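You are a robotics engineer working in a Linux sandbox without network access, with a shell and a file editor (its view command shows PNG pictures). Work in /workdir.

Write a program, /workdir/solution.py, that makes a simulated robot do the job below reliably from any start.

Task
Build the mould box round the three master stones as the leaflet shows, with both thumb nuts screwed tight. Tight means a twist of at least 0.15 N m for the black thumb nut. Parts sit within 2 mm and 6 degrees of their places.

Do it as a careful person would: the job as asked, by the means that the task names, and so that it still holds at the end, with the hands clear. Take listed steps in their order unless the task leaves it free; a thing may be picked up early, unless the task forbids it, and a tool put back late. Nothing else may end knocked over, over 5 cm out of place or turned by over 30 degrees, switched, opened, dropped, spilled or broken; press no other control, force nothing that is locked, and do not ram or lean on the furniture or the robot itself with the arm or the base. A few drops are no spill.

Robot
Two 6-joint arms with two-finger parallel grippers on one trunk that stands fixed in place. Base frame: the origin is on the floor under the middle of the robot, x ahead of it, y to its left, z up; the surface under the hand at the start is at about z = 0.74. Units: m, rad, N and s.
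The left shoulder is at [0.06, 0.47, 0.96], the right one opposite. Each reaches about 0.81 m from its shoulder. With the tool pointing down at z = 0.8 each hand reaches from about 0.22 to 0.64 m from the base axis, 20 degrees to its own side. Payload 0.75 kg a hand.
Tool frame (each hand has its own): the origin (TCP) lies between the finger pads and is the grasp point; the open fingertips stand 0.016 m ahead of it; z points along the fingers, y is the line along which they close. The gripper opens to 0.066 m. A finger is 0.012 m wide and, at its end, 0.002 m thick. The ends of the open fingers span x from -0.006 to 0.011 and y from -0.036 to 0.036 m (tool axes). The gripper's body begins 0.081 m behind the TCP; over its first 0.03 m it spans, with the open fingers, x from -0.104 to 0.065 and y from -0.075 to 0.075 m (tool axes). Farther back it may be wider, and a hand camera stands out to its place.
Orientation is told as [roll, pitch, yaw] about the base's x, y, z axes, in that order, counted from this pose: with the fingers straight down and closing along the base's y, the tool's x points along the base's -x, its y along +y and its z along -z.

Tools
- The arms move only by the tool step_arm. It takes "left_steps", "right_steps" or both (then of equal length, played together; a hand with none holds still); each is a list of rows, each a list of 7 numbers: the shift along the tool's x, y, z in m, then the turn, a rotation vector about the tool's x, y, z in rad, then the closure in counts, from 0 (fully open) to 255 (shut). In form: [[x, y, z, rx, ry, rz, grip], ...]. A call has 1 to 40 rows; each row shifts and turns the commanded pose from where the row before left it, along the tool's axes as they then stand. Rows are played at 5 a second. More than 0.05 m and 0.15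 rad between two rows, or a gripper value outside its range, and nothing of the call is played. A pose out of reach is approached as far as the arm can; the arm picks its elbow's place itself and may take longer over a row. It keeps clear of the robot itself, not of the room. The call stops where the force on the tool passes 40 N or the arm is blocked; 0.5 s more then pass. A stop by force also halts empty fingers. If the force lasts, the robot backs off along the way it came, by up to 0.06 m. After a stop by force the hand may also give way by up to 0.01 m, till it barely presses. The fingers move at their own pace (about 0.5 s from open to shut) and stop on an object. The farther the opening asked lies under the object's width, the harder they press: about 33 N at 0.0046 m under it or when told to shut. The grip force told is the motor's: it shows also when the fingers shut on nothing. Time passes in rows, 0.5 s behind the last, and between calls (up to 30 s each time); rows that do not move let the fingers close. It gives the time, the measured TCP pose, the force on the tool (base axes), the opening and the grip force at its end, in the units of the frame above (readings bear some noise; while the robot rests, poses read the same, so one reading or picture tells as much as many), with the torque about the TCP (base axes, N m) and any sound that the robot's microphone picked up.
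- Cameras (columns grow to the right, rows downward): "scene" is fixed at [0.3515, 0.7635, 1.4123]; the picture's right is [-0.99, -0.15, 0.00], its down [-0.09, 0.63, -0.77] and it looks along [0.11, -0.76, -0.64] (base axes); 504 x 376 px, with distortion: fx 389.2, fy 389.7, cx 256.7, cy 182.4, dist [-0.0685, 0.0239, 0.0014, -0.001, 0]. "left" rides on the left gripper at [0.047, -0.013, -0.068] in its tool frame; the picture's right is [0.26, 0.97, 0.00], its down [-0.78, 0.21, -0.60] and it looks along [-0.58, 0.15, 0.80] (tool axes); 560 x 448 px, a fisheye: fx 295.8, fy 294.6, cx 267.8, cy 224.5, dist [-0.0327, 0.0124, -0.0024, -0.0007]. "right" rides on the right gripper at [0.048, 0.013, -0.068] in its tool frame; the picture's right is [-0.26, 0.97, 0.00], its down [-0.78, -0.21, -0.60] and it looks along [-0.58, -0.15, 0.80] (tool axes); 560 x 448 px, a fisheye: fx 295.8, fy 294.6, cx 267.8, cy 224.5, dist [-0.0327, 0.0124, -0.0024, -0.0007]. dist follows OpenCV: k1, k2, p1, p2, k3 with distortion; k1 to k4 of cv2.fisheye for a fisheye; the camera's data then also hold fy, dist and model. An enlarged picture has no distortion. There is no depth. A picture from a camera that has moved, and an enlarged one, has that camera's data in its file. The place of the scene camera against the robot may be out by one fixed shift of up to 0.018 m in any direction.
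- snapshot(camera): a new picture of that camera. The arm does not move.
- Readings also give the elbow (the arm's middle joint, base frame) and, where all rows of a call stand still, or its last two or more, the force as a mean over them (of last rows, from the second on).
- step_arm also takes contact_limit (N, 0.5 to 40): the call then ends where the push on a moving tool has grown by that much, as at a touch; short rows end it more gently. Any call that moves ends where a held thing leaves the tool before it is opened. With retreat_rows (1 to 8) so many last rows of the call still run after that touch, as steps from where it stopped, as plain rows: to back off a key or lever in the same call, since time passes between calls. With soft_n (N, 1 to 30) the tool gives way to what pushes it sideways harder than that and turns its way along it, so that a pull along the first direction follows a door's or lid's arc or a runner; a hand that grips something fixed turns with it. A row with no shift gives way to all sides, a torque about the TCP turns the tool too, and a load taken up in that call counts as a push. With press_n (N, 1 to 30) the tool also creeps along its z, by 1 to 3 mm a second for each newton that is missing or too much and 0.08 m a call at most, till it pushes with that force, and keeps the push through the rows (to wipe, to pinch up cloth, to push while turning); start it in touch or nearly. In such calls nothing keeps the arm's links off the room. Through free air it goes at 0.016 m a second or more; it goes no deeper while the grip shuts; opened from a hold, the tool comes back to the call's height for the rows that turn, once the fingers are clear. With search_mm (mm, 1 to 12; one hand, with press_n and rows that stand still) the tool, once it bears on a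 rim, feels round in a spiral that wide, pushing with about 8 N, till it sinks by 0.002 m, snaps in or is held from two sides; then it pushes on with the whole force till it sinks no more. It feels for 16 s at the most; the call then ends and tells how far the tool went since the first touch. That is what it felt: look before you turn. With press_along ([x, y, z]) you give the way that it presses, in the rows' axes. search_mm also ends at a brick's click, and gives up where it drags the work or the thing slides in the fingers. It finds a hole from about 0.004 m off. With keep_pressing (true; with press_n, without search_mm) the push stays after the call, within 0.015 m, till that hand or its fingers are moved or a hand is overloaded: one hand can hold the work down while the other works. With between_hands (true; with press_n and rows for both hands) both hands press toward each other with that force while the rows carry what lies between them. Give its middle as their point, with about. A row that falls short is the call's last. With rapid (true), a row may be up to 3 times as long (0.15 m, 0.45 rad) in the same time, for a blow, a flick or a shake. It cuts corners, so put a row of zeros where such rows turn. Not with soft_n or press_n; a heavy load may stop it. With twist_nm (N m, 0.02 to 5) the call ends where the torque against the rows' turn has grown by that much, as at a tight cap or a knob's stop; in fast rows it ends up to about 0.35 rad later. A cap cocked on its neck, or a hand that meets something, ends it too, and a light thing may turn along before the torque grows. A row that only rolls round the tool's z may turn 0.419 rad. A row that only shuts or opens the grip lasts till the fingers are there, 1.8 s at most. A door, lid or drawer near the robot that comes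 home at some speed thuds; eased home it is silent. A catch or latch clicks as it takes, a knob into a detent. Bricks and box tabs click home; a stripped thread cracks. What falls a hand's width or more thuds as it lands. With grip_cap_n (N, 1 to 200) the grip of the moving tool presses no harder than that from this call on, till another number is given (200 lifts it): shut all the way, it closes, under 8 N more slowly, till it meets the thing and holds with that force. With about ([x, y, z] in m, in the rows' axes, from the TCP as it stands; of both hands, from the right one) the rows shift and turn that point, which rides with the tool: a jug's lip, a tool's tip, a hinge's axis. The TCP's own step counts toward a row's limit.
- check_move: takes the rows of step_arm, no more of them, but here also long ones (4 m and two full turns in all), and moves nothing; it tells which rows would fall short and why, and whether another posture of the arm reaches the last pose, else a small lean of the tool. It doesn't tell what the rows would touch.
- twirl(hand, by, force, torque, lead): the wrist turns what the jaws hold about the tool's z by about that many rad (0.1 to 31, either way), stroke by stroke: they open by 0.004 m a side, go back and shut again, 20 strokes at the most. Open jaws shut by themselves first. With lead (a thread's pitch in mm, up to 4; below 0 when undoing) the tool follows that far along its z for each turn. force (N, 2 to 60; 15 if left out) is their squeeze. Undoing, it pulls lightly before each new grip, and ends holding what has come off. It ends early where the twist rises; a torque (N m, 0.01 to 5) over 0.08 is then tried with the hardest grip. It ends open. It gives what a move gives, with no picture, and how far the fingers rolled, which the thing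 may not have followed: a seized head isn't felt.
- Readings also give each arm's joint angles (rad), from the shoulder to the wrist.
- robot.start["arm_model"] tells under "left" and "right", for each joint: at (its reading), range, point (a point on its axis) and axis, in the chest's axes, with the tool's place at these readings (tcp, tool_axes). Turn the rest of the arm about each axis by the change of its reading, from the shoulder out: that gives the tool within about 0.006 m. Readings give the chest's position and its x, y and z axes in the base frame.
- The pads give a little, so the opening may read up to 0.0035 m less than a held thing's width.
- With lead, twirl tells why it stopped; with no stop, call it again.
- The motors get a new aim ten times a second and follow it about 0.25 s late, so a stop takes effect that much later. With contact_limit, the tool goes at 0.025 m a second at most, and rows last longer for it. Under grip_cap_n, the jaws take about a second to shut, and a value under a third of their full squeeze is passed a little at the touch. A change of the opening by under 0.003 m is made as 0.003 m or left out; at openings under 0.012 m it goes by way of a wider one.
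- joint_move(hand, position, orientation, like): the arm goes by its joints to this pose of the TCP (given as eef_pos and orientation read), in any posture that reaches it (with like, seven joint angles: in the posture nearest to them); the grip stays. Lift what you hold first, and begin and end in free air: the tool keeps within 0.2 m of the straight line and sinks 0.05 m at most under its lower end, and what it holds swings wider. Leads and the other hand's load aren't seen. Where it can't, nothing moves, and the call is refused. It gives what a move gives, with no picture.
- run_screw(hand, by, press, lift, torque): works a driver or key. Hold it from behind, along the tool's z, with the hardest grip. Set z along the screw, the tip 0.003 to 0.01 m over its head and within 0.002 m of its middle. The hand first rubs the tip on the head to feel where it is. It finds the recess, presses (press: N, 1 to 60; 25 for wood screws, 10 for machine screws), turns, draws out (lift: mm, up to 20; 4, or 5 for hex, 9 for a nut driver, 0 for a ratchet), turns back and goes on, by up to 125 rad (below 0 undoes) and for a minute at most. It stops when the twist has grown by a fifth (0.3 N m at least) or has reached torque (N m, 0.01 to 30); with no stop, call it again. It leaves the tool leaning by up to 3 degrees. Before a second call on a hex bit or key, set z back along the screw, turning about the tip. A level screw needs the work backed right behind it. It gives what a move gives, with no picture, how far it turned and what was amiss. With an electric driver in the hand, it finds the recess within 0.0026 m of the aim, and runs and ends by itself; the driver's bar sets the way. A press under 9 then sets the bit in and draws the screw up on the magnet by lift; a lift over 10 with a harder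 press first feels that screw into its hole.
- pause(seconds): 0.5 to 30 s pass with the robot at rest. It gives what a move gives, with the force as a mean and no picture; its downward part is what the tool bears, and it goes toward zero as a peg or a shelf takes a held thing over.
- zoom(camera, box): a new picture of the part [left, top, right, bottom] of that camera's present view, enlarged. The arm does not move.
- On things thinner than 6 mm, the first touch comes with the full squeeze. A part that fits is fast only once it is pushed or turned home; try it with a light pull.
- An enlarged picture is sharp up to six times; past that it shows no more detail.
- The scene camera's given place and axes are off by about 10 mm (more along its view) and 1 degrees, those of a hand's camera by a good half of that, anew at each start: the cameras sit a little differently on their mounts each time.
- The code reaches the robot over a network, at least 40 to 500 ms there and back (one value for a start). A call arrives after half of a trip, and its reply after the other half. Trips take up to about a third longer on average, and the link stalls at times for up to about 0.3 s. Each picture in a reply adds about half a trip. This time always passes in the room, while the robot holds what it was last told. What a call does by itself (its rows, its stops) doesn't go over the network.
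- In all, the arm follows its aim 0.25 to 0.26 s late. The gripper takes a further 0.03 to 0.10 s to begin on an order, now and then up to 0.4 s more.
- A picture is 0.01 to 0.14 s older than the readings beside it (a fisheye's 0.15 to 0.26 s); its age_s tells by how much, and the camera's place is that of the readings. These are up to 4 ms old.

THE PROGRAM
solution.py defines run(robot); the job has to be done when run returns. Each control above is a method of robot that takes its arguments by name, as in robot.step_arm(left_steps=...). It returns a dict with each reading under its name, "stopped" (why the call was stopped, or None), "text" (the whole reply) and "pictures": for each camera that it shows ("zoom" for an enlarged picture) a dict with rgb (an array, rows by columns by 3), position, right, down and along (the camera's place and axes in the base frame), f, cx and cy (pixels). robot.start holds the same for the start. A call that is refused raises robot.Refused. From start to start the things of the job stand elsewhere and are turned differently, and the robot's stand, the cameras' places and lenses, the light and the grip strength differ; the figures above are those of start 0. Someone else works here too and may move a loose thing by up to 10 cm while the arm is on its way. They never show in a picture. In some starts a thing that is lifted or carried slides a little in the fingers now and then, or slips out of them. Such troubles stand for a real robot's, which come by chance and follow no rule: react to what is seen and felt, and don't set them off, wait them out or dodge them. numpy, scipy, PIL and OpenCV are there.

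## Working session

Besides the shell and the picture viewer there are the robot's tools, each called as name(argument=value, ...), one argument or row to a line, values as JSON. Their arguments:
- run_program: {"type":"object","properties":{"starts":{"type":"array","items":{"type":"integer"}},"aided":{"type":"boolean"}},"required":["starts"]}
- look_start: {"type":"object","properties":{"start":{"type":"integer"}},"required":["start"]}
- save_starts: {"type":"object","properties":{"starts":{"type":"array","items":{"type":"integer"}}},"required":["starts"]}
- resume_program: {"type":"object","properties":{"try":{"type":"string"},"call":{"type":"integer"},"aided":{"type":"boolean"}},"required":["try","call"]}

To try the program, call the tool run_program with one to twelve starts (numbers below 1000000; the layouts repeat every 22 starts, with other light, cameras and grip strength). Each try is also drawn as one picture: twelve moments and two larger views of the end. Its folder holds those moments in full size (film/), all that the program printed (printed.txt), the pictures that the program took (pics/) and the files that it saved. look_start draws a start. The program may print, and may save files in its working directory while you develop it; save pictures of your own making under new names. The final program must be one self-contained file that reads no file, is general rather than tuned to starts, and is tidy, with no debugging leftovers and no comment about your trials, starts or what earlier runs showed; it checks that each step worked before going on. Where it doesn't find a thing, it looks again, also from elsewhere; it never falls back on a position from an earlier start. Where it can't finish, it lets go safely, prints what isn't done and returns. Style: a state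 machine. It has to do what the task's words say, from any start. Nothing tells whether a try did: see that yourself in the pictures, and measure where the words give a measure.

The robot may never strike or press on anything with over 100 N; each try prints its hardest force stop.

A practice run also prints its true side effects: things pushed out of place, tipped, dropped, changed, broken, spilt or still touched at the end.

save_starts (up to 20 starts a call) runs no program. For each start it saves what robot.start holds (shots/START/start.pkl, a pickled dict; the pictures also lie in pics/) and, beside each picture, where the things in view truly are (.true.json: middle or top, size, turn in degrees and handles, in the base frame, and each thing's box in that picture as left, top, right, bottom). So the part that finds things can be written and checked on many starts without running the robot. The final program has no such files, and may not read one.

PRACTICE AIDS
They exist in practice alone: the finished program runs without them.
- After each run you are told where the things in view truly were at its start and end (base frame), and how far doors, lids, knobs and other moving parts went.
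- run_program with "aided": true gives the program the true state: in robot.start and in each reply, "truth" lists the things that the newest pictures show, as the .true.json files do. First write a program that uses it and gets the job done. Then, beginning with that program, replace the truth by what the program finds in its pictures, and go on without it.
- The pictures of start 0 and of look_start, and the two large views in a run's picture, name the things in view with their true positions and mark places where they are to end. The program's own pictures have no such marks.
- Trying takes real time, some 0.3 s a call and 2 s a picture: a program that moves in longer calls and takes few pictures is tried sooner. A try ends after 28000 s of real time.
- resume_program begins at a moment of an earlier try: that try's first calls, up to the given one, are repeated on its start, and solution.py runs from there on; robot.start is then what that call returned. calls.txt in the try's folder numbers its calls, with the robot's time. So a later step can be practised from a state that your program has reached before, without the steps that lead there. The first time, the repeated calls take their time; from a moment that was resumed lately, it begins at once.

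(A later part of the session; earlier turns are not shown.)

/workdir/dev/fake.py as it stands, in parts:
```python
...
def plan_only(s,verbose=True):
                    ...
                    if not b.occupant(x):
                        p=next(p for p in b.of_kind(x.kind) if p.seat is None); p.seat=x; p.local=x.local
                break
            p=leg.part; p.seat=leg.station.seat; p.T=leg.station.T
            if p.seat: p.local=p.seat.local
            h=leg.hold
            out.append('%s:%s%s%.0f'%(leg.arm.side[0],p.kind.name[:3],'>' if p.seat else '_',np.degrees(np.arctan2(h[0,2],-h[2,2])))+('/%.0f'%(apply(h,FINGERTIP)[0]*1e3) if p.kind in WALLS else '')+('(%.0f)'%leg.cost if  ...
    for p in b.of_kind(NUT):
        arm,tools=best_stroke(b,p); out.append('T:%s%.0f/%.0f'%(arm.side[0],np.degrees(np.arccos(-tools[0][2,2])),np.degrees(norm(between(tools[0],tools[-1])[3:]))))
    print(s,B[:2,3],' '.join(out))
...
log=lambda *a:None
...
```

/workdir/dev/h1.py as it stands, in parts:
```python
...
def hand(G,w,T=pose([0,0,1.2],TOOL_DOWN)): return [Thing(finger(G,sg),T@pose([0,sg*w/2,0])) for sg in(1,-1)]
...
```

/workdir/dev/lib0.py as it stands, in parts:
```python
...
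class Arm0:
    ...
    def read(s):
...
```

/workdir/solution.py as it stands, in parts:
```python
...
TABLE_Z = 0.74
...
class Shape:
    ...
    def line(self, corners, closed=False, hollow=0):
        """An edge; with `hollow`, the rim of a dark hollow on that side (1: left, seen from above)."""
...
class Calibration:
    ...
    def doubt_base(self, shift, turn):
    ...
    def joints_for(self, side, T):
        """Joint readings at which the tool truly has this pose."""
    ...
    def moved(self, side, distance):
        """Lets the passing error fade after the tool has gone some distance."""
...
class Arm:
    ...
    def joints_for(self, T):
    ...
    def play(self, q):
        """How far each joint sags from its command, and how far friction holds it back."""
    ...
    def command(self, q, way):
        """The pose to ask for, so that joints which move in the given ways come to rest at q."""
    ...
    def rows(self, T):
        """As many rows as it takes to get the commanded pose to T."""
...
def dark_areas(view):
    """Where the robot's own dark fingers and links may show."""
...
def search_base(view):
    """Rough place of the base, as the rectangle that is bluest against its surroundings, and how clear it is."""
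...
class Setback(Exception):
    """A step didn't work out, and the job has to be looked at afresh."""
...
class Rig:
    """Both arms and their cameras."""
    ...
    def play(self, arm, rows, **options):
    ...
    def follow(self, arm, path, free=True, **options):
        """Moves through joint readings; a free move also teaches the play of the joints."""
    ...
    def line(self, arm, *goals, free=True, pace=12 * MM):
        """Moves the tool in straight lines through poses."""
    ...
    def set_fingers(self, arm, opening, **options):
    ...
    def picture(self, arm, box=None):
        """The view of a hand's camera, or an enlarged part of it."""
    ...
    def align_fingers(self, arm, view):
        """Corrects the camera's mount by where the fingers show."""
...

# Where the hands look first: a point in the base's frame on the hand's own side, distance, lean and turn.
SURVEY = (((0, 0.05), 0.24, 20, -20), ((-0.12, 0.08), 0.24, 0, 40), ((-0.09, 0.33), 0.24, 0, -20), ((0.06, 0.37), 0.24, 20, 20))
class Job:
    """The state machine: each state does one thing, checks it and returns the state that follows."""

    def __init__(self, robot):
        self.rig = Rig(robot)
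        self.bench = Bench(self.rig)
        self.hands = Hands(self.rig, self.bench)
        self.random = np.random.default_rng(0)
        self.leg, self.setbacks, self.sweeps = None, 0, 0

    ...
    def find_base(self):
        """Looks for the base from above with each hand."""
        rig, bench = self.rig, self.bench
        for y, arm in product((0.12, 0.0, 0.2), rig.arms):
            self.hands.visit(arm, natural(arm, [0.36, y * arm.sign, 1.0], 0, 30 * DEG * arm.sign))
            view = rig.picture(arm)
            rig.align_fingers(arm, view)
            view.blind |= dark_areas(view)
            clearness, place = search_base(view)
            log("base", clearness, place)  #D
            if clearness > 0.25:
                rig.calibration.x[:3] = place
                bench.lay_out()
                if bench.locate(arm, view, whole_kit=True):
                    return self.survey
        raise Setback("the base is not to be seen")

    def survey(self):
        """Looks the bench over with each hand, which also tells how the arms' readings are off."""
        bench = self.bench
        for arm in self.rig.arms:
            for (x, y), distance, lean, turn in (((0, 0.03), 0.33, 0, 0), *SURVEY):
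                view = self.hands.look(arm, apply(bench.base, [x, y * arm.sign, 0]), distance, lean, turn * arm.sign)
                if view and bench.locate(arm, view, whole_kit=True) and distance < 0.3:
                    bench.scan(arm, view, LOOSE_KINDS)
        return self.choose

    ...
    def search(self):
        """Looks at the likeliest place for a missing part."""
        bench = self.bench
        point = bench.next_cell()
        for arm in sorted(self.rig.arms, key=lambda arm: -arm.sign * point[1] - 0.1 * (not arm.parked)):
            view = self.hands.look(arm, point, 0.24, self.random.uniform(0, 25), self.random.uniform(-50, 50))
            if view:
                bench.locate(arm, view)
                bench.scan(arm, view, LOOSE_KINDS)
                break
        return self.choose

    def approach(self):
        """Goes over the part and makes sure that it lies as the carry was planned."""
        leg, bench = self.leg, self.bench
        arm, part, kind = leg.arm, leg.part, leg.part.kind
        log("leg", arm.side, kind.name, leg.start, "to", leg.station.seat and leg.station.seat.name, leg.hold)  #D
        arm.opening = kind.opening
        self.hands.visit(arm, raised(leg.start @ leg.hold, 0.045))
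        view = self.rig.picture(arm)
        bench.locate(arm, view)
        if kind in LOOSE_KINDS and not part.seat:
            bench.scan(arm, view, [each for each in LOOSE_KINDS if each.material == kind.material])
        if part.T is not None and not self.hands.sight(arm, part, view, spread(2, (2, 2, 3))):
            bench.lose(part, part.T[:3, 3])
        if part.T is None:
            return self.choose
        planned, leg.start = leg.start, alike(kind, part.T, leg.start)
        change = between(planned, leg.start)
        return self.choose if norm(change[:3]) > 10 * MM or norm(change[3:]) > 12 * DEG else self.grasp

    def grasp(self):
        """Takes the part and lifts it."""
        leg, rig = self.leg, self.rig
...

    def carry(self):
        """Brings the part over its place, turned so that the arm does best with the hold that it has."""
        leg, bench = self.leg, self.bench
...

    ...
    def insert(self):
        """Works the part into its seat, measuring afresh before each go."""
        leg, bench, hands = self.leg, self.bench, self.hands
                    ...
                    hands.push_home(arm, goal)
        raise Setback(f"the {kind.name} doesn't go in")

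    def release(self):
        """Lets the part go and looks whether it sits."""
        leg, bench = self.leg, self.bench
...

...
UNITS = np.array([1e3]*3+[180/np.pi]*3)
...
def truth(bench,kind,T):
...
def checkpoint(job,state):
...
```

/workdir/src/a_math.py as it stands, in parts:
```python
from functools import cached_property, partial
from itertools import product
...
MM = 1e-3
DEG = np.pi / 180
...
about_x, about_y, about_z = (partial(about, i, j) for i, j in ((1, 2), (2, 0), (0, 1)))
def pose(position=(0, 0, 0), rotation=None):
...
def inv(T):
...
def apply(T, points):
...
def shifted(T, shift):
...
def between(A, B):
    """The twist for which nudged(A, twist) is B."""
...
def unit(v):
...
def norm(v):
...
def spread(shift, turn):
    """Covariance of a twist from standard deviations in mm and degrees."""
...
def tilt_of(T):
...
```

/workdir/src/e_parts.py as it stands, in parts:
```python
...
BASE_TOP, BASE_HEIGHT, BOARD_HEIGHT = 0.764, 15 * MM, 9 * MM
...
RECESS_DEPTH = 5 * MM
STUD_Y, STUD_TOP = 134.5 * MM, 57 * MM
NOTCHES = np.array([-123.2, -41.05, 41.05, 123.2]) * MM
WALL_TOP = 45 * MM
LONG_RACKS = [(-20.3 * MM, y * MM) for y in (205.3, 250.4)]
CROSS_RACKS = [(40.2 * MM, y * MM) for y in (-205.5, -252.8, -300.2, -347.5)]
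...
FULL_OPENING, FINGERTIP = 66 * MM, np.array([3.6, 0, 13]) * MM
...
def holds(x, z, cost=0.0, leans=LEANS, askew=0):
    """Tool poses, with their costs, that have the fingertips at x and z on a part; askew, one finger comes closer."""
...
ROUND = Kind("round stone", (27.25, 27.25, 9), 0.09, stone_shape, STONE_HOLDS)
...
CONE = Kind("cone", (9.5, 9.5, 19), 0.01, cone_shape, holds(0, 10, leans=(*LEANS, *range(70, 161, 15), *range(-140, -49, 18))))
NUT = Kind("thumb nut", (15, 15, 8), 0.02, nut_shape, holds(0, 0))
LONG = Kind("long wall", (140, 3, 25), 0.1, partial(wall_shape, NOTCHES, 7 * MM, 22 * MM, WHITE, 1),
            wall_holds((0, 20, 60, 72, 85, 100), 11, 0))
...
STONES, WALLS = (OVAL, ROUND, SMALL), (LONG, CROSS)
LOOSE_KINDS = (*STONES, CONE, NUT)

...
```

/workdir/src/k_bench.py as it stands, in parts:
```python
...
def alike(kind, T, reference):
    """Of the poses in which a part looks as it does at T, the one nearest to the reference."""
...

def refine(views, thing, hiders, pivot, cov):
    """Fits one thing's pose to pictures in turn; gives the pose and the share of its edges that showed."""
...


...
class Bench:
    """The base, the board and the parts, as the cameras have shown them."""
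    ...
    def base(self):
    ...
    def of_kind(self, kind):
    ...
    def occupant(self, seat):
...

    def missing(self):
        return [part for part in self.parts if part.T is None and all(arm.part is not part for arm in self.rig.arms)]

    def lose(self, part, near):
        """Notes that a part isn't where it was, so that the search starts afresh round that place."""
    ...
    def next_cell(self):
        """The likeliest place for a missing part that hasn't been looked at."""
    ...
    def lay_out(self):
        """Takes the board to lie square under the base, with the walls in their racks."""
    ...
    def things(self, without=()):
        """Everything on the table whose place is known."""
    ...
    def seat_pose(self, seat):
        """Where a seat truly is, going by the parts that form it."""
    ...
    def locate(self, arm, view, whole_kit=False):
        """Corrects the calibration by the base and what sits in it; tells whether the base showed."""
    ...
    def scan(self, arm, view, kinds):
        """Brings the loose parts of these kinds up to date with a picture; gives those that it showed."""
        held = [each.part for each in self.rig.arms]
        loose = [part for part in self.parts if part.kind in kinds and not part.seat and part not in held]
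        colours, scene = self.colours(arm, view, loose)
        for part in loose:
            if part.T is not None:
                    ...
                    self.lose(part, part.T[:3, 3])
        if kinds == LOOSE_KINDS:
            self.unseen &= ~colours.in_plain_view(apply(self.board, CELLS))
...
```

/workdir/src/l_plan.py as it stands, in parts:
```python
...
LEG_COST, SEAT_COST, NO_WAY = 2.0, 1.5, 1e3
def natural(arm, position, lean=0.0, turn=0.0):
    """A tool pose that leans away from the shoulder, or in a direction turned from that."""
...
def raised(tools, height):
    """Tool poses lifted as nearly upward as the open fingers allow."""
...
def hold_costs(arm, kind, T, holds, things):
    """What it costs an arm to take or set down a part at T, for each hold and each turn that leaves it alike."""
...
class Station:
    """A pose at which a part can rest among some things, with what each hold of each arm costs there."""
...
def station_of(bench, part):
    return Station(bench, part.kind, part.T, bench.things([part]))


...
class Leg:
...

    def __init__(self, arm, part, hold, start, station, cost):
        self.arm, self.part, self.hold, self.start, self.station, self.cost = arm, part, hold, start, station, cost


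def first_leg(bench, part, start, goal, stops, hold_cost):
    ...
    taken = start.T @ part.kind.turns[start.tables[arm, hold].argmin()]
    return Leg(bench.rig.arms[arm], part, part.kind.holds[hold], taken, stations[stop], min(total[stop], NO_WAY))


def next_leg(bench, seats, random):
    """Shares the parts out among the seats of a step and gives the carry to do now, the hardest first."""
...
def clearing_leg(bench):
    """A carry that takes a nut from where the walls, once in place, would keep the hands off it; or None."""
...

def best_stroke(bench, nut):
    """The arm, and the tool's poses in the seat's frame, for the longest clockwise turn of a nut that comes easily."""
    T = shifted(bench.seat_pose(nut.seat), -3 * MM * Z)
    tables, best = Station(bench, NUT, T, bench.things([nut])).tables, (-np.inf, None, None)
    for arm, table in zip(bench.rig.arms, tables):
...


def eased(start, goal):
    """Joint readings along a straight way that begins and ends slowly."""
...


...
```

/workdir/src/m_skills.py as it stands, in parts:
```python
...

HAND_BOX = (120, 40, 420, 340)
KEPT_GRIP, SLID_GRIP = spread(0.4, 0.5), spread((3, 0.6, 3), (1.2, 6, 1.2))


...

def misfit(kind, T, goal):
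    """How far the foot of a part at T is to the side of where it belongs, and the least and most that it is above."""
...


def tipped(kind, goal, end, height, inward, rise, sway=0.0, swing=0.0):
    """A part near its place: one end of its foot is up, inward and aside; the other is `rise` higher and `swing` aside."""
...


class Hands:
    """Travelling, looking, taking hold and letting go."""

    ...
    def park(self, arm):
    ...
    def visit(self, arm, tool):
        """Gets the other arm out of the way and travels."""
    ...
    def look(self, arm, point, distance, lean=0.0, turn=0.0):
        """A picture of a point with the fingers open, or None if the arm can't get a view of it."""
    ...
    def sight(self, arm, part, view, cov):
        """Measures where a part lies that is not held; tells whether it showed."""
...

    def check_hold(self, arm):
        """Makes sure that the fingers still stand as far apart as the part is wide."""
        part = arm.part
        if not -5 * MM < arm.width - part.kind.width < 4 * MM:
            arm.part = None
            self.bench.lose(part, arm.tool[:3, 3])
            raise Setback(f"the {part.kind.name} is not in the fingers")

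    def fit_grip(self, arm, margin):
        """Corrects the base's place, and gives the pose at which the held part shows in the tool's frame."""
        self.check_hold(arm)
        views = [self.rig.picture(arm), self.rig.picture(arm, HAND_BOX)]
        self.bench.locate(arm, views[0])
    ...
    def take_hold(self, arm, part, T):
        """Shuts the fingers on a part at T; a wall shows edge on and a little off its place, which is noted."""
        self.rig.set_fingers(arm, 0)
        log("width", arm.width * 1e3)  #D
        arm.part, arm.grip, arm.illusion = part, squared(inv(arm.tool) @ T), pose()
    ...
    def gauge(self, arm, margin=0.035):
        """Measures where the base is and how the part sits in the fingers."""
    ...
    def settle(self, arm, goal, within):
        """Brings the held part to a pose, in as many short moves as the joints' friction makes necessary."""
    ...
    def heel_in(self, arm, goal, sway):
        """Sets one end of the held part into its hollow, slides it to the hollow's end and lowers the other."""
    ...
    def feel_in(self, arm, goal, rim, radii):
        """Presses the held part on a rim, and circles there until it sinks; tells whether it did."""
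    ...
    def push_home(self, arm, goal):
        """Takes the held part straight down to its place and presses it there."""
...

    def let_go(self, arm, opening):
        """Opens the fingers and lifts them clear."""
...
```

View /workdir/pics/m1.png

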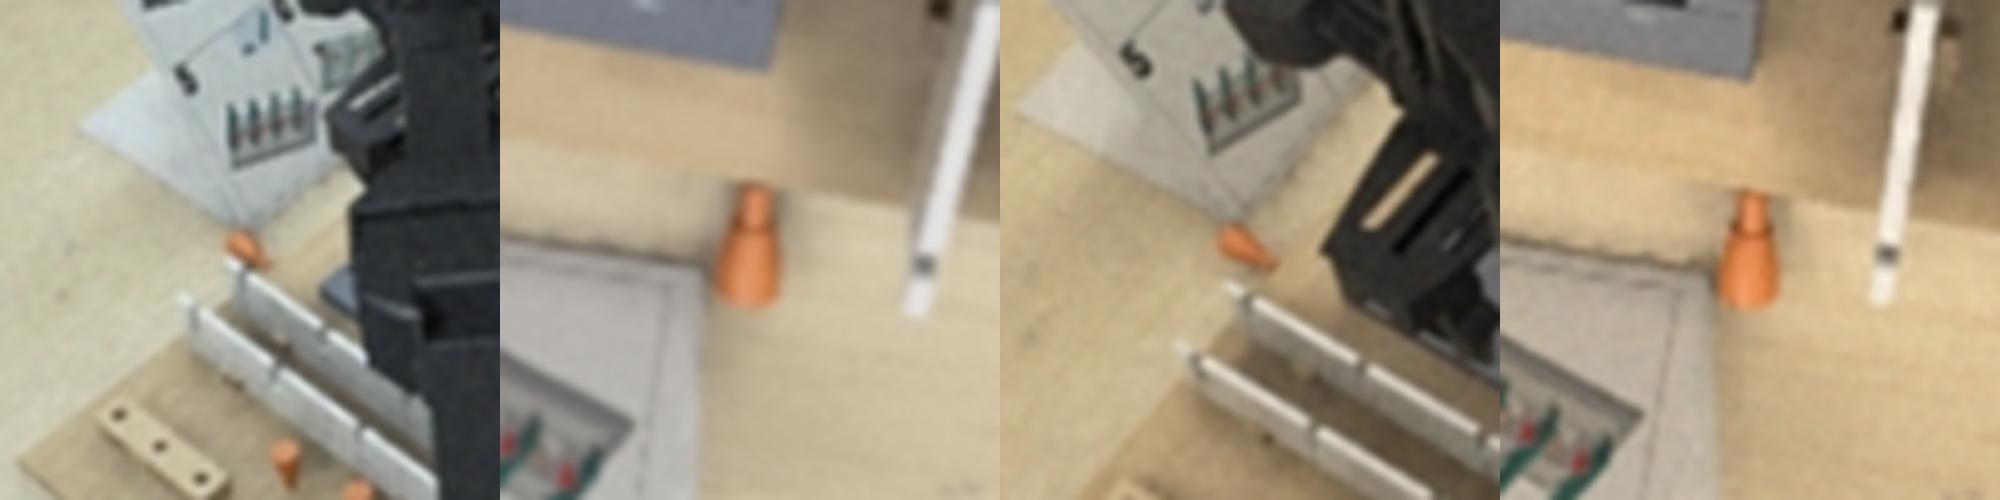

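```bash
cd /workdir; python - <<'EOF'
def sub(f,a,b,n=1):
    s=open('src/'+f).read(); assert a in s,(f,a); open('src/'+f,'w').write(s.replace(a,b,n))
sub('l_plan.py','''    return Station(bench, part.kind, part.T, bench.things([part]))''','''    return Station(bench, part.kind, part.T, bench.things([part]), part.seat)''')
sub('l_plan.py','''    def __init__(self, arm, part, hold, start, station, cost):
        self.arm, self.part, self.hold, self.start, self.station, self.cost = arm, part, hold, start, station, cost
''','''    def __init__(self, arm, part, hold, start, source, station, cost):
        self.arm, self.part, self.hold, self.start = arm, part, hold, start
        self.source, self.station, self.cost = source, station, cost
        self.goal, self.setbacks = None, 0
''')
sub('l_plan.py','taken, stations[stop], min(','taken, start, stations[stop], min(')
sub('l_plan.py','''def best_stroke(bench, nut):
    """The arm, and the tool's poses in the seat's frame, for the longest clockwise turn of a nut that comes easily."""''','''class Stroke:
    """A clockwise turn of a nut: the arm, and the tool's poses in the frame of the nut's seat."""

    def __init__(self, arm, nut, first, sweep):
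        self.arm, self.nut, self.sweep = arm, nut, sweep
        self.tools = np.array([pose(-3 * MM * Z, R) @ first for R in about_z(np.linspace(0, -sweep, int(sweep / (7 * DEG)) + 2))])
        self.count = self.firm = 0


def best_stroke(bench, nut):
    """The longest stroke on a nut that comes easily to either arm."""''')
s=open('src/l_plan.py').read()
a=s.index("    tables, best = Station(bench, NUT, T"); b=s.index('def eased(')
s=s[:a]+'''    tables, best = Station(bench, NUT, T, bench.things([nut])).tables, (-np.inf, None)
    for arm, table in zip(bench.rig.arms, tables):
        for hold, costs in zip(NUT.holds, table):
            q = arm.joints_for(T @ NUT.turns @ hold)
            for first in np.flatnonzero(np.isfinite(costs)):
                turns = (first - np.arange(19)) % len(costs)
                smooth = np.isfinite(costs[turns[1:]]) & (np.abs(np.diff(q[turns], axis=0)).max(1) < 0.4)
                for count in range(3, 1 + np.r_[smooth, False].argmin()):
                    met = costs[turns[:count + 1]]
                    merit = np.log(count) - 0.3 * met.mean() - 0.1 * met.max() - abs(hold[0, 2])
                    if merit > best[0]:
                        best = merit, (arm, nut, NUT.turns[first] @ hold, 10 * count * DEG)
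    if best[1] is None:
        raise Setback("no hand has room to turn the nut")
    return Stroke(*best[1])


'''+s[b:]
open('src/l_plan.py','w').write(s)
sub('e_parts.py','WALL_TOP = 45 * MM\n','RACK_HEIGHT = 11.4 * MM\n')

# bench
sub('k_bench.py','''        loose = [part for part in self.parts if part.kind in kinds and not part.seat and part not in held]
''','''        loose = [part for part in self.parts if part.kind in kinds and not part.seat and part not in held
                 and (part.T is None or part.kind not in WALLS)]
''')
sub('k_bench.py','if kinds == LOOSE_KINDS:','if kinds == KINDS:')
sub('k_bench.py','''    def missing(self):''','''    def open_step(self):
        """The seats of the first step that isn't done."""
        return next((step for step in self.steps if not all(map(self.occupant, step))), [])

    def take_as_seated(self, part):
        """Counts a part as seated if it was seen in a free seat of the open step; tells whether it was."""
        for seat in self.open_step():
            if seat.kind is part.kind and not self.occupant(seat) and tilt_of(alike(part.kind, part.T, self.base)) < 15 * DEG:
                aside, low, high = misfit(part.kind, part.T, self.seat_pose(seat))
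                if aside < 30 * MM:  #D
                    log("VERIFY", seat.name, np.array([aside, low, high]) * 1e3, tilt_of(part.T) / DEG)  #D
                if aside < 2.5 * MM and high < 2.5 * MM:
                    part.seat, part.local, part.tries = seat, inv(self.base) @ part.T, 0
                    return True
        return False

    def missing(self):''')
s=open('src/m_skills.py').read()
a=s.index('def misfit('); b=s.index('def tipped(')
mis=s[a:b]; open('src/m_skills.py','w').write(s[:a]+s[b:])
sub('k_bench.py','def refine(',mis+'def refine(')
sub('e_parts.py','LOOSE_KINDS = (*STONES, CONE, NUT)','KINDS = (*STONES, CONE, *WALLS, NUT)')

# skills
sub('m_skills.py','''    def check_hold(self, arm):
        """Makes sure that the fingers still stand as far apart as the part is wide."""
        part = arm.part
        if not -5 * MM < arm.width - part.kind.width < 4 * MM:
            arm.part = None
            self.bench.lose(part, arm.tool[:3, 3])
            raise Setback(f"the {part.kind.name} is not in the fingers")
''','''    def check_hold(self, arm, kind):
        if not grips(arm, kind):
            raise Setback(f"the {kind.name} is not in the fingers")

    def close_in(self, arm, *tools):
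        """Takes the open fingers through poses to where they are to shut."""
        self.rig.line(arm, *tools)
        if norm(between(arm.tool, tools[-1])[:3]) > 1.5 * MM:
            self.rig.line(arm, tools[-1])
        log("close in", between(tools[-1], arm.tool) * UNITS)  #D
''')
sub('m_skills.py','class Hands:','''def grips(arm, kind):
    """Whether the fingers stand as far apart as a part of this kind is wide."""
    return -min(5 * MM, 0.6 * kind.width) < arm.width - kind.width < 4 * MM


class Hands:''')
sub('m_skills.py','''        self.check_hold(arm)
        views''','''        self.check_hold(arm, arm.part.kind)
        views''')
sub('m_skills.py','''        self.check_hold(arm)
        if part.kind''','''        self.check_hold(arm, part.kind)
        if part.kind''')
sub('m_skills.py','''        self.rig.set_fingers(arm, 0)
''','''        self.rig.set_fingers(arm, 0, grip_cap_n=HARD_GRIP)
''')
sub('m_skills.py','HAND_BOX = (120, 40, 420, 340)\n','HAND_BOX = (120, 40, 420, 340)\nHARD_GRIP, LIGHT_GRIP = 200, 10\n')
sub('m_skills.py','''    def let_go(''','''    def wrench(self, arm, axis):
        """Turns the gripped nut a little farther while it resists, and gives the greatest twist felt."""
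        start, twists = arm.tool, []
        for angle in (3.5, 6, 8.5):
            q = arm.joints_for(pose(axis, about_z(-angle * DEG)) @ pose(-axis) @ start)
            self.rig.play(arm, arm.rows(arm.command(q, np.clip((q - arm.q) / 0.002, -1, 1))))
            twists.append(-arm.torque @ arm.tool[:3, 2])
            if max(twists) < 0.17:
                break
        log("twists", np.array(twists) * 100)  #D
        return max(twists)

    def let_go(''')
EOF
cat > src/n_job.py <<'EOF'

# ---------------------------------------------------------------- the job

# Where the hands look first: a point in the base's frame on the hand's own side, distance, lean and turn.
SURVEY = (((0, 0.05), 0.24, 20, -20), ((-0.12, 0.08), 0.24, 0, 40), ((-0.09, 0.33), 0.24, 0, -20), ((0.06, 0.37), 0.24, 20, 20))
EASY_REACH, DRAW = 0.545, 30 * MM
FIRM_TWIST, MOST_TURNS = 0.25, 10
MOST_SETBACKS, MOST_TRIES, MOST_SWEEPS = 20, 8, 3


class Job:
    """The state machine: each state does one thing, checks it and returns the state that follows."""

    def __init__(self, robot):
        self.rig = Rig(robot)
        self.bench = Bench(self.rig)
        self.hands = Hands(self.rig, self.bench)
        self.random = np.random.default_rng(0)
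        self.leg = self.stroke = None
        self.setbacks, self.sweeps, self.drawn = 0, 0, False

    def run(self, state):
        while state:
            checkpoint(self, state)  #D
            try:
                state = state()
            except (Setback, self.rig.robot.Refused) as setback:
                log("SETBACK", setback)  #D
                print("Setback:", setback)
                self.setbacks += 1
                state = self.recover if self.setbacks < MOST_SETBACKS + 5 else None
        self.report()

    # ------------------------------------------------------------ looking

    def find_base(self):
        """Looks for the base from above with each hand."""
        rig, bench = self.rig, self.bench
        first = bench.board is None
        for y, arm in product((0.12, 0.0, 0.2), rig.arms):
            arm.opening = FULL_OPENING
            self.hands.visit(arm, natural(arm, [0.36, y * arm.sign, 1.0], 0, 30 * DEG * arm.sign))
            view = rig.picture(arm)
            rig.align_fingers(arm, view)
            view.blind |= dark_areas(view)
            clearness, place = search_base(view)
            log("base", clearness, place)  #D
            if clearness > 0.25:
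                rig.calibration.x[:3] = place
                rig.calibration.doubt_base(10 * MM, 3 * DEG)
                if first:
                    bench.lay_out()
                if bench.locate(arm, view, whole_kit=first):
                    return self.survey if first else self.check_base
                if first:
                    bench.board = None
        raise Setback("the base is not to be seen")

    def survey(self):
        """Looks the bench over with each hand, which also tells how the arms' readings are off."""
        bench = self.bench
        for arm in self.rig.arms:
            for (x, y), distance, lean, turn in (((0, 0.03), 0.33, 0, 0), *SURVEY):
                view = self.hands.look(arm, apply(bench.base, [x, y * arm.sign, 0]), distance, lean, turn * arm.sign)
                if view and bench.locate(arm, view, whole_kit=True) and distance < 0.3:
                    bench.scan(arm, view, KINDS)
        return self.choose

    def check_base(self):
        """Measures afresh where the base stands, after it may have been moved."""
        self.rig.calibration.doubt_base(4 * MM, 2 * DEG)
        for arm in sorted(self.rig.arms, key=lambda arm: arm.parked):
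            view = self.hands.look(arm, apply(self.bench.base, [0, 0.04 * arm.sign, 0]), 0.26, 10, -20 * arm.sign)
            if view and self.bench.locate(arm, view):
                self.bench.scan(arm, view, KINDS)
                return self.choose
        return self.find_base

    def search(self):
        """Looks at the likeliest place for a missing part."""
        bench = self.bench
        point = bench.next_cell()
        for arm in sorted(self.rig.arms, key=lambda arm: -arm.sign * point[1] - 0.1 * (not arm.parked)):
            view = self.hands.look(arm, point, 0.24, self.random.uniform(0, 25), self.random.uniform(-50, 50))
            if view:
                bench.locate(arm, view)
                bench.scan(arm, view, KINDS)
                break
        return self.choose

    # ------------------------------------------------------------ building

    def choose(self):
        """Picks what to do next for the first step that isn't done."""
        bench, seats = self.bench, self.bench.open_step()
        if self.setbacks >= MOST_SETBACKS or any(part.tries > MOST_TRIES for part in bench.parts):
            return self.withdraw
        if bench.missing() and bench.unseen.any():
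            return self.search
        if not seats:
            return self.choose_nut
        if seats[0].kind is CONE and bench.base[0, 3] > EASY_REACH and not self.drawn:
            return self.draw_base
        self.leg = seats[0].kind in WALLS and clearing_leg(bench) or next_leg(bench, seats, self.random)
        if self.leg and self.leg.cost < NO_WAY:
            return self.approach
        log("NO WAY", self.leg and self.leg.part.T)  #D
        if self.leg:
            bench.lose(self.leg.part, self.leg.part.T[:3, 3])
        bench.unseen[:] = True
        self.sweeps += 1
        return self.search if self.sweeps <= MOST_SWEEPS else self.withdraw

    def draw_base(self):
        """Draws a base that stands at the arms' full stretch a little nearer, by the round stone in its middle."""
        bench, stone = self.bench, self.bench.of_kind(ROUND)[0]
        self.drawn = True
        shift = DRAW * unit(np.mean([arm.link.shoulder for arm in self.rig.arms], 0) * [1, 1, 0] - bench.base[:3, 3] * [1, 1, 0])
        cost = sum(Station(bench, ROUND, T, bench.things([stone])).tables for T in (stone.T, shifted(stone.T, shift)))
        arm, hold, turn = np.unravel_index((cost + ROUND.hold_costs[:, None]).argmin(), cost.shape)
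        arm, tool = self.rig.arms[arm], stone.T @ ROUND.turns[turn] @ ROUND.holds[hold]
        arm.opening, planned = ROUND.opening, stone.T
        self.hands.visit(arm, raised(tool, 0.045))
        bench.locate(arm, self.rig.picture(arm))
        tool = bench.base @ stone.local @ inv(planned) @ tool
        self.hands.close_in(arm, raised(tool, 0.03), tool)
        self.rig.set_fingers(arm, 0, grip_cap_n=HARD_GRIP)
        self.hands.check_hold(arm, ROUND)
        start = arm.tool
        self.rig.line(arm, shifted(start, -2 * MM * Z), shifted(start, shift - 2 * MM * Z), free=False, pace=3 * MM)
        self.rig.calibration.x[:2] += between(start, arm.tool)[:2]
        self.hands.let_go(arm, ROUND.opening)
        return self.check_base

    def approach(self):
        """Goes over the part and makes sure that it lies as the carry was planned."""
        leg, bench = self.leg, self.bench
        arm, part, kind = leg.arm, leg.part, leg.part.kind
        log("leg", arm.side, kind.name, leg.start, "to", leg.station.seat and leg.station.seat.name, leg.hold, leg.cost)  #D
        arm.opening = kind.opening
        self.hands.visit(arm, raised(leg.start @ leg.hold, 0.045))
        view = self.rig.picture(arm)
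        bench.locate(arm, view)
        if kind not in WALLS and not part.seat:
            bench.scan(arm, view, [each for each in KINDS if each.material == kind.material])
        if part.T is not None and not self.hands.sight(arm, part, view, spread(2, (2, 2, 3))):
            bench.lose(part, part.T[:3, 3])
        if part.T is None or not part.seat and bench.take_as_seated(part):
            return self.choose
        planned, leg.start = leg.start, alike(kind, part.T, leg.start)
        change = between(planned, leg.start)
        return self.choose if norm(change[:3]) > 10 * MM or norm(change[3:]) > 12 * DEG else self.grasp

    def grasp(self):
        """Takes the part and lifts it."""
        leg = self.leg
        arm, part, tool = leg.arm, leg.part, leg.start @ leg.hold
        self.hands.close_in(arm, raised(tool, 0.03), tool)
        self.hands.take_hold(arm, part, leg.start)
        self.rig.line(arm, raised(arm.tool, 0.05))
        self.hands.gauge(arm, 0.035 * (part.kind in WALLS))
        return self.carry

    def carry(self):
        """Brings the part over its place, turned so that the arm does best with the hold that it has."""
        leg, bench = self.leg, self.bench
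        arm, kind, station = leg.arm, leg.part.kind, leg.station
        place = bench.seat_pose(station.seat) if station.seat else station.T
        cost = hold_costs(arm, kind, place, inv(arm.grip)[None], bench.things())[0]
        if not np.isfinite(cost.min()):
            cost = hold_costs(arm, kind, place, leg.hold[None], bench.things())[0]
        leg.goal = place @ kind.turns[cost.argmin()]
        height = (station.seat.rims[0] if station.seat else 0) + 0.018
        self.hands.visit(arm, shifted(leg.goal, height * Z) @ inv(arm.grip))
        return self.insert if station.seat else self.lay_down

    def lay_down(self):
        """Leaves the part on the board, or a wall in its rack, for another hold."""
        arm, part, goal, hands = self.leg.arm, self.leg.part, self.leg.goal, self.hands
        hands.gauge(arm)
        if part.kind in WALLS:
            hands.settle(arm, shifted(goal, (RACK_HEIGHT + 2.5 * MM) * Z), 0.5 * MM)
            hands.feel_in(arm, goal, RACK_HEIGHT, (0, 1.2, 2.2, 3.2))
        self.rig.line(arm, shifted(goal, -1.5 * MM * Z) @ inv(arm.grip), free=False)
        hands.let_go(arm, part.kind.opening)
        part.sureness = 0.0
        return self.choose

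    def insert(self):
        """Works the part into its seat, measuring afresh before each go."""
        leg, bench, hands = self.leg, self.bench, self.hands
        arm, kind, seat = leg.arm, leg.part.kind, leg.station.seat
        for attempt in range(8):
            self.rig.calibration.doubt_base(1 * MM, 0.3 * DEG)
            hands.gauge(arm, 0.035 if attempt < 2 else 0)
            goal = alike(kind, bench.seat_pose(seat), leg.goal)
            aside, low, high = misfit(kind, arm.tool @ arm.grip, goal)
            log("INSERT", attempt, np.array([aside, low, high]) * 1e3, between(goal, arm.tool @ arm.grip) * UNITS)  #D
            if high < min(seat.rims[-1] / 2, 4 * MM) and aside < 6 * MM:
                return self.release
            rim = max((rim for rim in seat.rims if rim < high + 2.5 * MM), default=0)
            if not rim:
                hands.push_home(arm, goal)
            elif kind is LONG:
                hands.heel_in(arm, goal, 1.5)
                hands.push_home(arm, goal)
            elif kind in STONES:
                hands.heel_in(arm, goal, 1.5 * (attempt > 0))
                if hands.height(arm, goal) < rim - 2.5 * MM or hands.feel_in(arm, goal, rim, (2,)):
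                    hands.push_home(arm, goal)
            else:
                hands.settle(arm, shifted(goal, (rim + 2.5 * MM) * Z), 0.5 * MM)
                if low < rim + 8 * MM and hands.feel_in(arm, goal, rim, (0, 1.2, 2.2)) and rim == seat.rims[-1]:
                    hands.push_home(arm, goal)
        raise Setback(f"the {kind.name} doesn't go in")

    def release(self):
        """Lets the part go and looks whether it sits."""
        leg, bench = self.leg, self.bench
        arm, part, seat = leg.arm, leg.part, leg.station.seat
        self.hands.let_go(arm, part.kind.opening)
        self.rig.calibration.doubt_base(0.4 * MM, 0.15 * DEG)
        view = self.rig.picture(arm)
        part.T = alike(part.kind, bench.seat_pose(seat), part.T)
        bench.locate(arm, view)
        part.T = alike(part.kind, bench.seat_pose(seat), part.T)
        if self.hands.sight(arm, part, view, spread(1.5, (3, 3, 1))):
            bench.take_as_seated(part)
        else:
            bench.lose(part, part.T[:3, 3])
        return self.choose

    # ------------------------------------------------------------ screwing the nuts tight

    def choose_nut(self):
        """Takes a hand over the next nut that isn't tight."""
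        nut = next((nut for nut in self.bench.of_kind(NUT) if not nut.tight), None)
        if nut is None:
            return self.withdraw
        self.stroke = stroke = best_stroke(self.bench, nut)
        log("stroke", stroke.arm.side, stroke.tools[0], stroke.sweep / DEG)  #D
        stroke.arm.opening = NUT.opening
        self.hands.visit(stroke.arm, raised(self.bench.seat_pose(nut.seat) @ stroke.tools[0], 0.04))
        return self.try_nut

    def try_nut(self):
        """Tries with the hardest grip whether the nut holds firm; twice in a row, and it is tight."""
        stroke, bench, rig = self.stroke, self.bench, self.rig
        arm, nut = stroke.arm, stroke.nut
        rig.calibration.doubt_base(0.7 * MM, 0.2 * DEG)
        bench.locate(arm, rig.picture(arm))
        truth(bench, NUT, nut.T)  #D
        place = bench.seat_pose(nut.seat)
        self.hands.close_in(arm, place @ stroke.tools[0])
        rig.set_fingers(arm, 0, grip_cap_n=HARD_GRIP)
        if not grips(arm, NUT):
            return self.check_nut
        stroke.firm = stroke.firm + 1 if self.hands.wrench(arm, place[:3, 3]) > FIRM_TWIST else 0
        if not stroke.firm:
            return self.spin_nut
        if stroke.firm < 2:
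            rig.set_fingers(arm, NUT.opening)
            return self.try_nut
        return self.check_nut

    def spin_nut(self):
        """Turns the nut on by one stroke, with a grip so light that it slips harmlessly when the nut is down."""
        stroke, rig = self.stroke, self.rig
        arm, tools = stroke.arm, self.bench.seat_pose(stroke.nut.seat) @ stroke.tools
        rig.follow(arm, arm.joints_for(shifted(tools[1:], -MM * Z)), free=False, grip_cap_n=LIGHT_GRIP)
        stroke.count += 1
        if stroke.count * stroke.sweep > MOST_TURNS * 2 * np.pi:
            return self.check_nut
        rig.set_fingers(arm, NUT.opening)
        if stroke.count < 3:
            self.bench.locate(arm, rig.picture(arm))
        rig.follow(arm, arm.joints_for(tools[-2::-1]))
        return self.try_nut

    def check_nut(self):
        """Lets the nut go and looks whether it has come down its stud."""
        arm, nut, bench = self.stroke.arm, self.stroke.nut, self.bench
        self.hands.let_go(arm, NUT.opening)
        view = self.rig.picture(arm)
        bench.locate(arm, view)
        place = bench.seat_pose(nut.seat)
        nut.T, nut.tries = shifted(place, -NUT_TRAVEL / 2 * Z), nut.tries + 3
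        shown = self.hands.sight(arm, nut, view, spread((1.5, 1.5, 3), 1))
        log("NUT", self.stroke.count, self.stroke.firm, shown, between(place, nut.T) * UNITS)  #D
        nut.local = inv(bench.base) @ nut.T
        nut.tight = self.stroke.firm >= 2 and (nut.T[2, 3] < place[2, 3] - NUT_TRAVEL / 3 or nut.tries > 3)
        if not nut.tight and not shown:
            bench.lose(nut, place[:3, 3])
        return self.choose

    # ------------------------------------------------------------ when things go wrong, and the end

    def recover(self):
        """Gets the hands clear; a part that is still held gets another go, and is then taken back."""
        leg, bench = self.leg, self.bench
        for arm in self.rig.arms:
            if arm.part and not grips(arm, arm.part.kind):
                part, arm.part = arm.part, None
                near = [T for T in (leg.start, leg.goal) if T is not None and norm((T - arm.tool @ arm.grip)[:2, 3]) < 0.015]
                bench.lose(part, arm.tool[:3, 3])
                part.T, part.sureness = near[0] if near and part.kind in WALLS else None, 0.0
            if arm.part:
                leg.setbacks += 1
                if leg.setbacks < 4:
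                    leg.station = leg.source if leg.setbacks > 1 else leg.station
                    self.rig.line(arm, raised(arm.tool, 0.05))
                    return self.carry
                self.hands.set_down(arm)
            elif not arm.parked and arm.tool[2, 3] < BASE_TOP + 0.12:
                self.hands.let_go(arm, min(max(arm.opening, arm.width + 12 * MM), FULL_OPENING))
        if self.setbacks >= MOST_SETBACKS:
            return self.withdraw
        return self.find_base if bench.board is None else self.check_base

    def withdraw(self):
        """Takes both hands clear."""
        for arm in sorted(self.rig.arms, key=lambda arm: arm.parked):
            self.hands.park(arm)
        return None

    def report(self):
        seats = [seat for step in self.bench.steps for seat in step]
        undone = [f"the {seat.name} is not in place" for seat in seats if not self.bench.occupant(seat)]
        undone += [f"the {nut.seat.name} is not tight" for nut in self.bench.of_kind(NUT) if nut.seat and not nut.tight]
        print("Not done: " + "; ".join(undone) if undone else "The mould box is built and both nuts are tight.")


def run(robot):
    job = Job(robot)
    job.run(job.find_base)
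EOF
python - <<'EOF'
def sub(f,a,b,n=1):
    s=open('src/'+f).read(); assert a in s,(f,a); open('src/'+f,'w').write(s.replace(a,b,n))
sub('e_parts.py','STUD_Y, STUD_TOP = 134.5 * MM, 57 * MM','STUD_Y, STUD_TOP, NUT_TRAVEL = 134.5 * MM, 57 * MM, 6 * MM')
sub('m_skills.py','''    def let_go(''','''    def set_down(self, arm):
        """Lowers the held part until it meets something, and lets go of it there."""
        part, drop = arm.part, apply(arm.tool @ arm.grip, arm.part.shape.corners)[:, 2].min() - TABLE_Z
        with suppress(Stop):
            self.rig.play(arm, arm.rows(shifted(arm.aim, -drop * Z)), contact_limit=12)
        self.let_go(arm, part.kind.opening)
        self.bench.lose(part, part.T[:3, 3])

    def let_go(''')
sub('a_math.py','from functools','from contextlib import suppress\nfrom functools')
s=open('dev/fake.py').read()
s=s.replace("arm,tools=best_stroke(b,p);","st=best_stroke(b,p); arm,tools=st.arm,st.tools;"); open('dev/fake.py','w').write(s)
EOF
grep -n "LOOSE_KINDS\|WALL_TOP" src/*; python dev/build.py; python -m pyflakes solution.py 2>&1 | head; python dev/fake.py "[19]"
```

```text
python3.13: No module named pyflakes
19 [0.513 0.009] r:ova_0 r:sma>38 l:ova>38 r:rou>30 l:con_70 r:con>30 l:con>30 l:con>10 l:lon>45/-60 l:lon>20/0 r:cro>20/-24(11) l:cro>45/0 r:cro>20/-24(11) l:cro>45/-12 r:cro>30/-12 r:cro>10/-24 l:thu_10 l:thu>10 r:thu>10 T:l0/180 T:r10/180
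   22.3s
```

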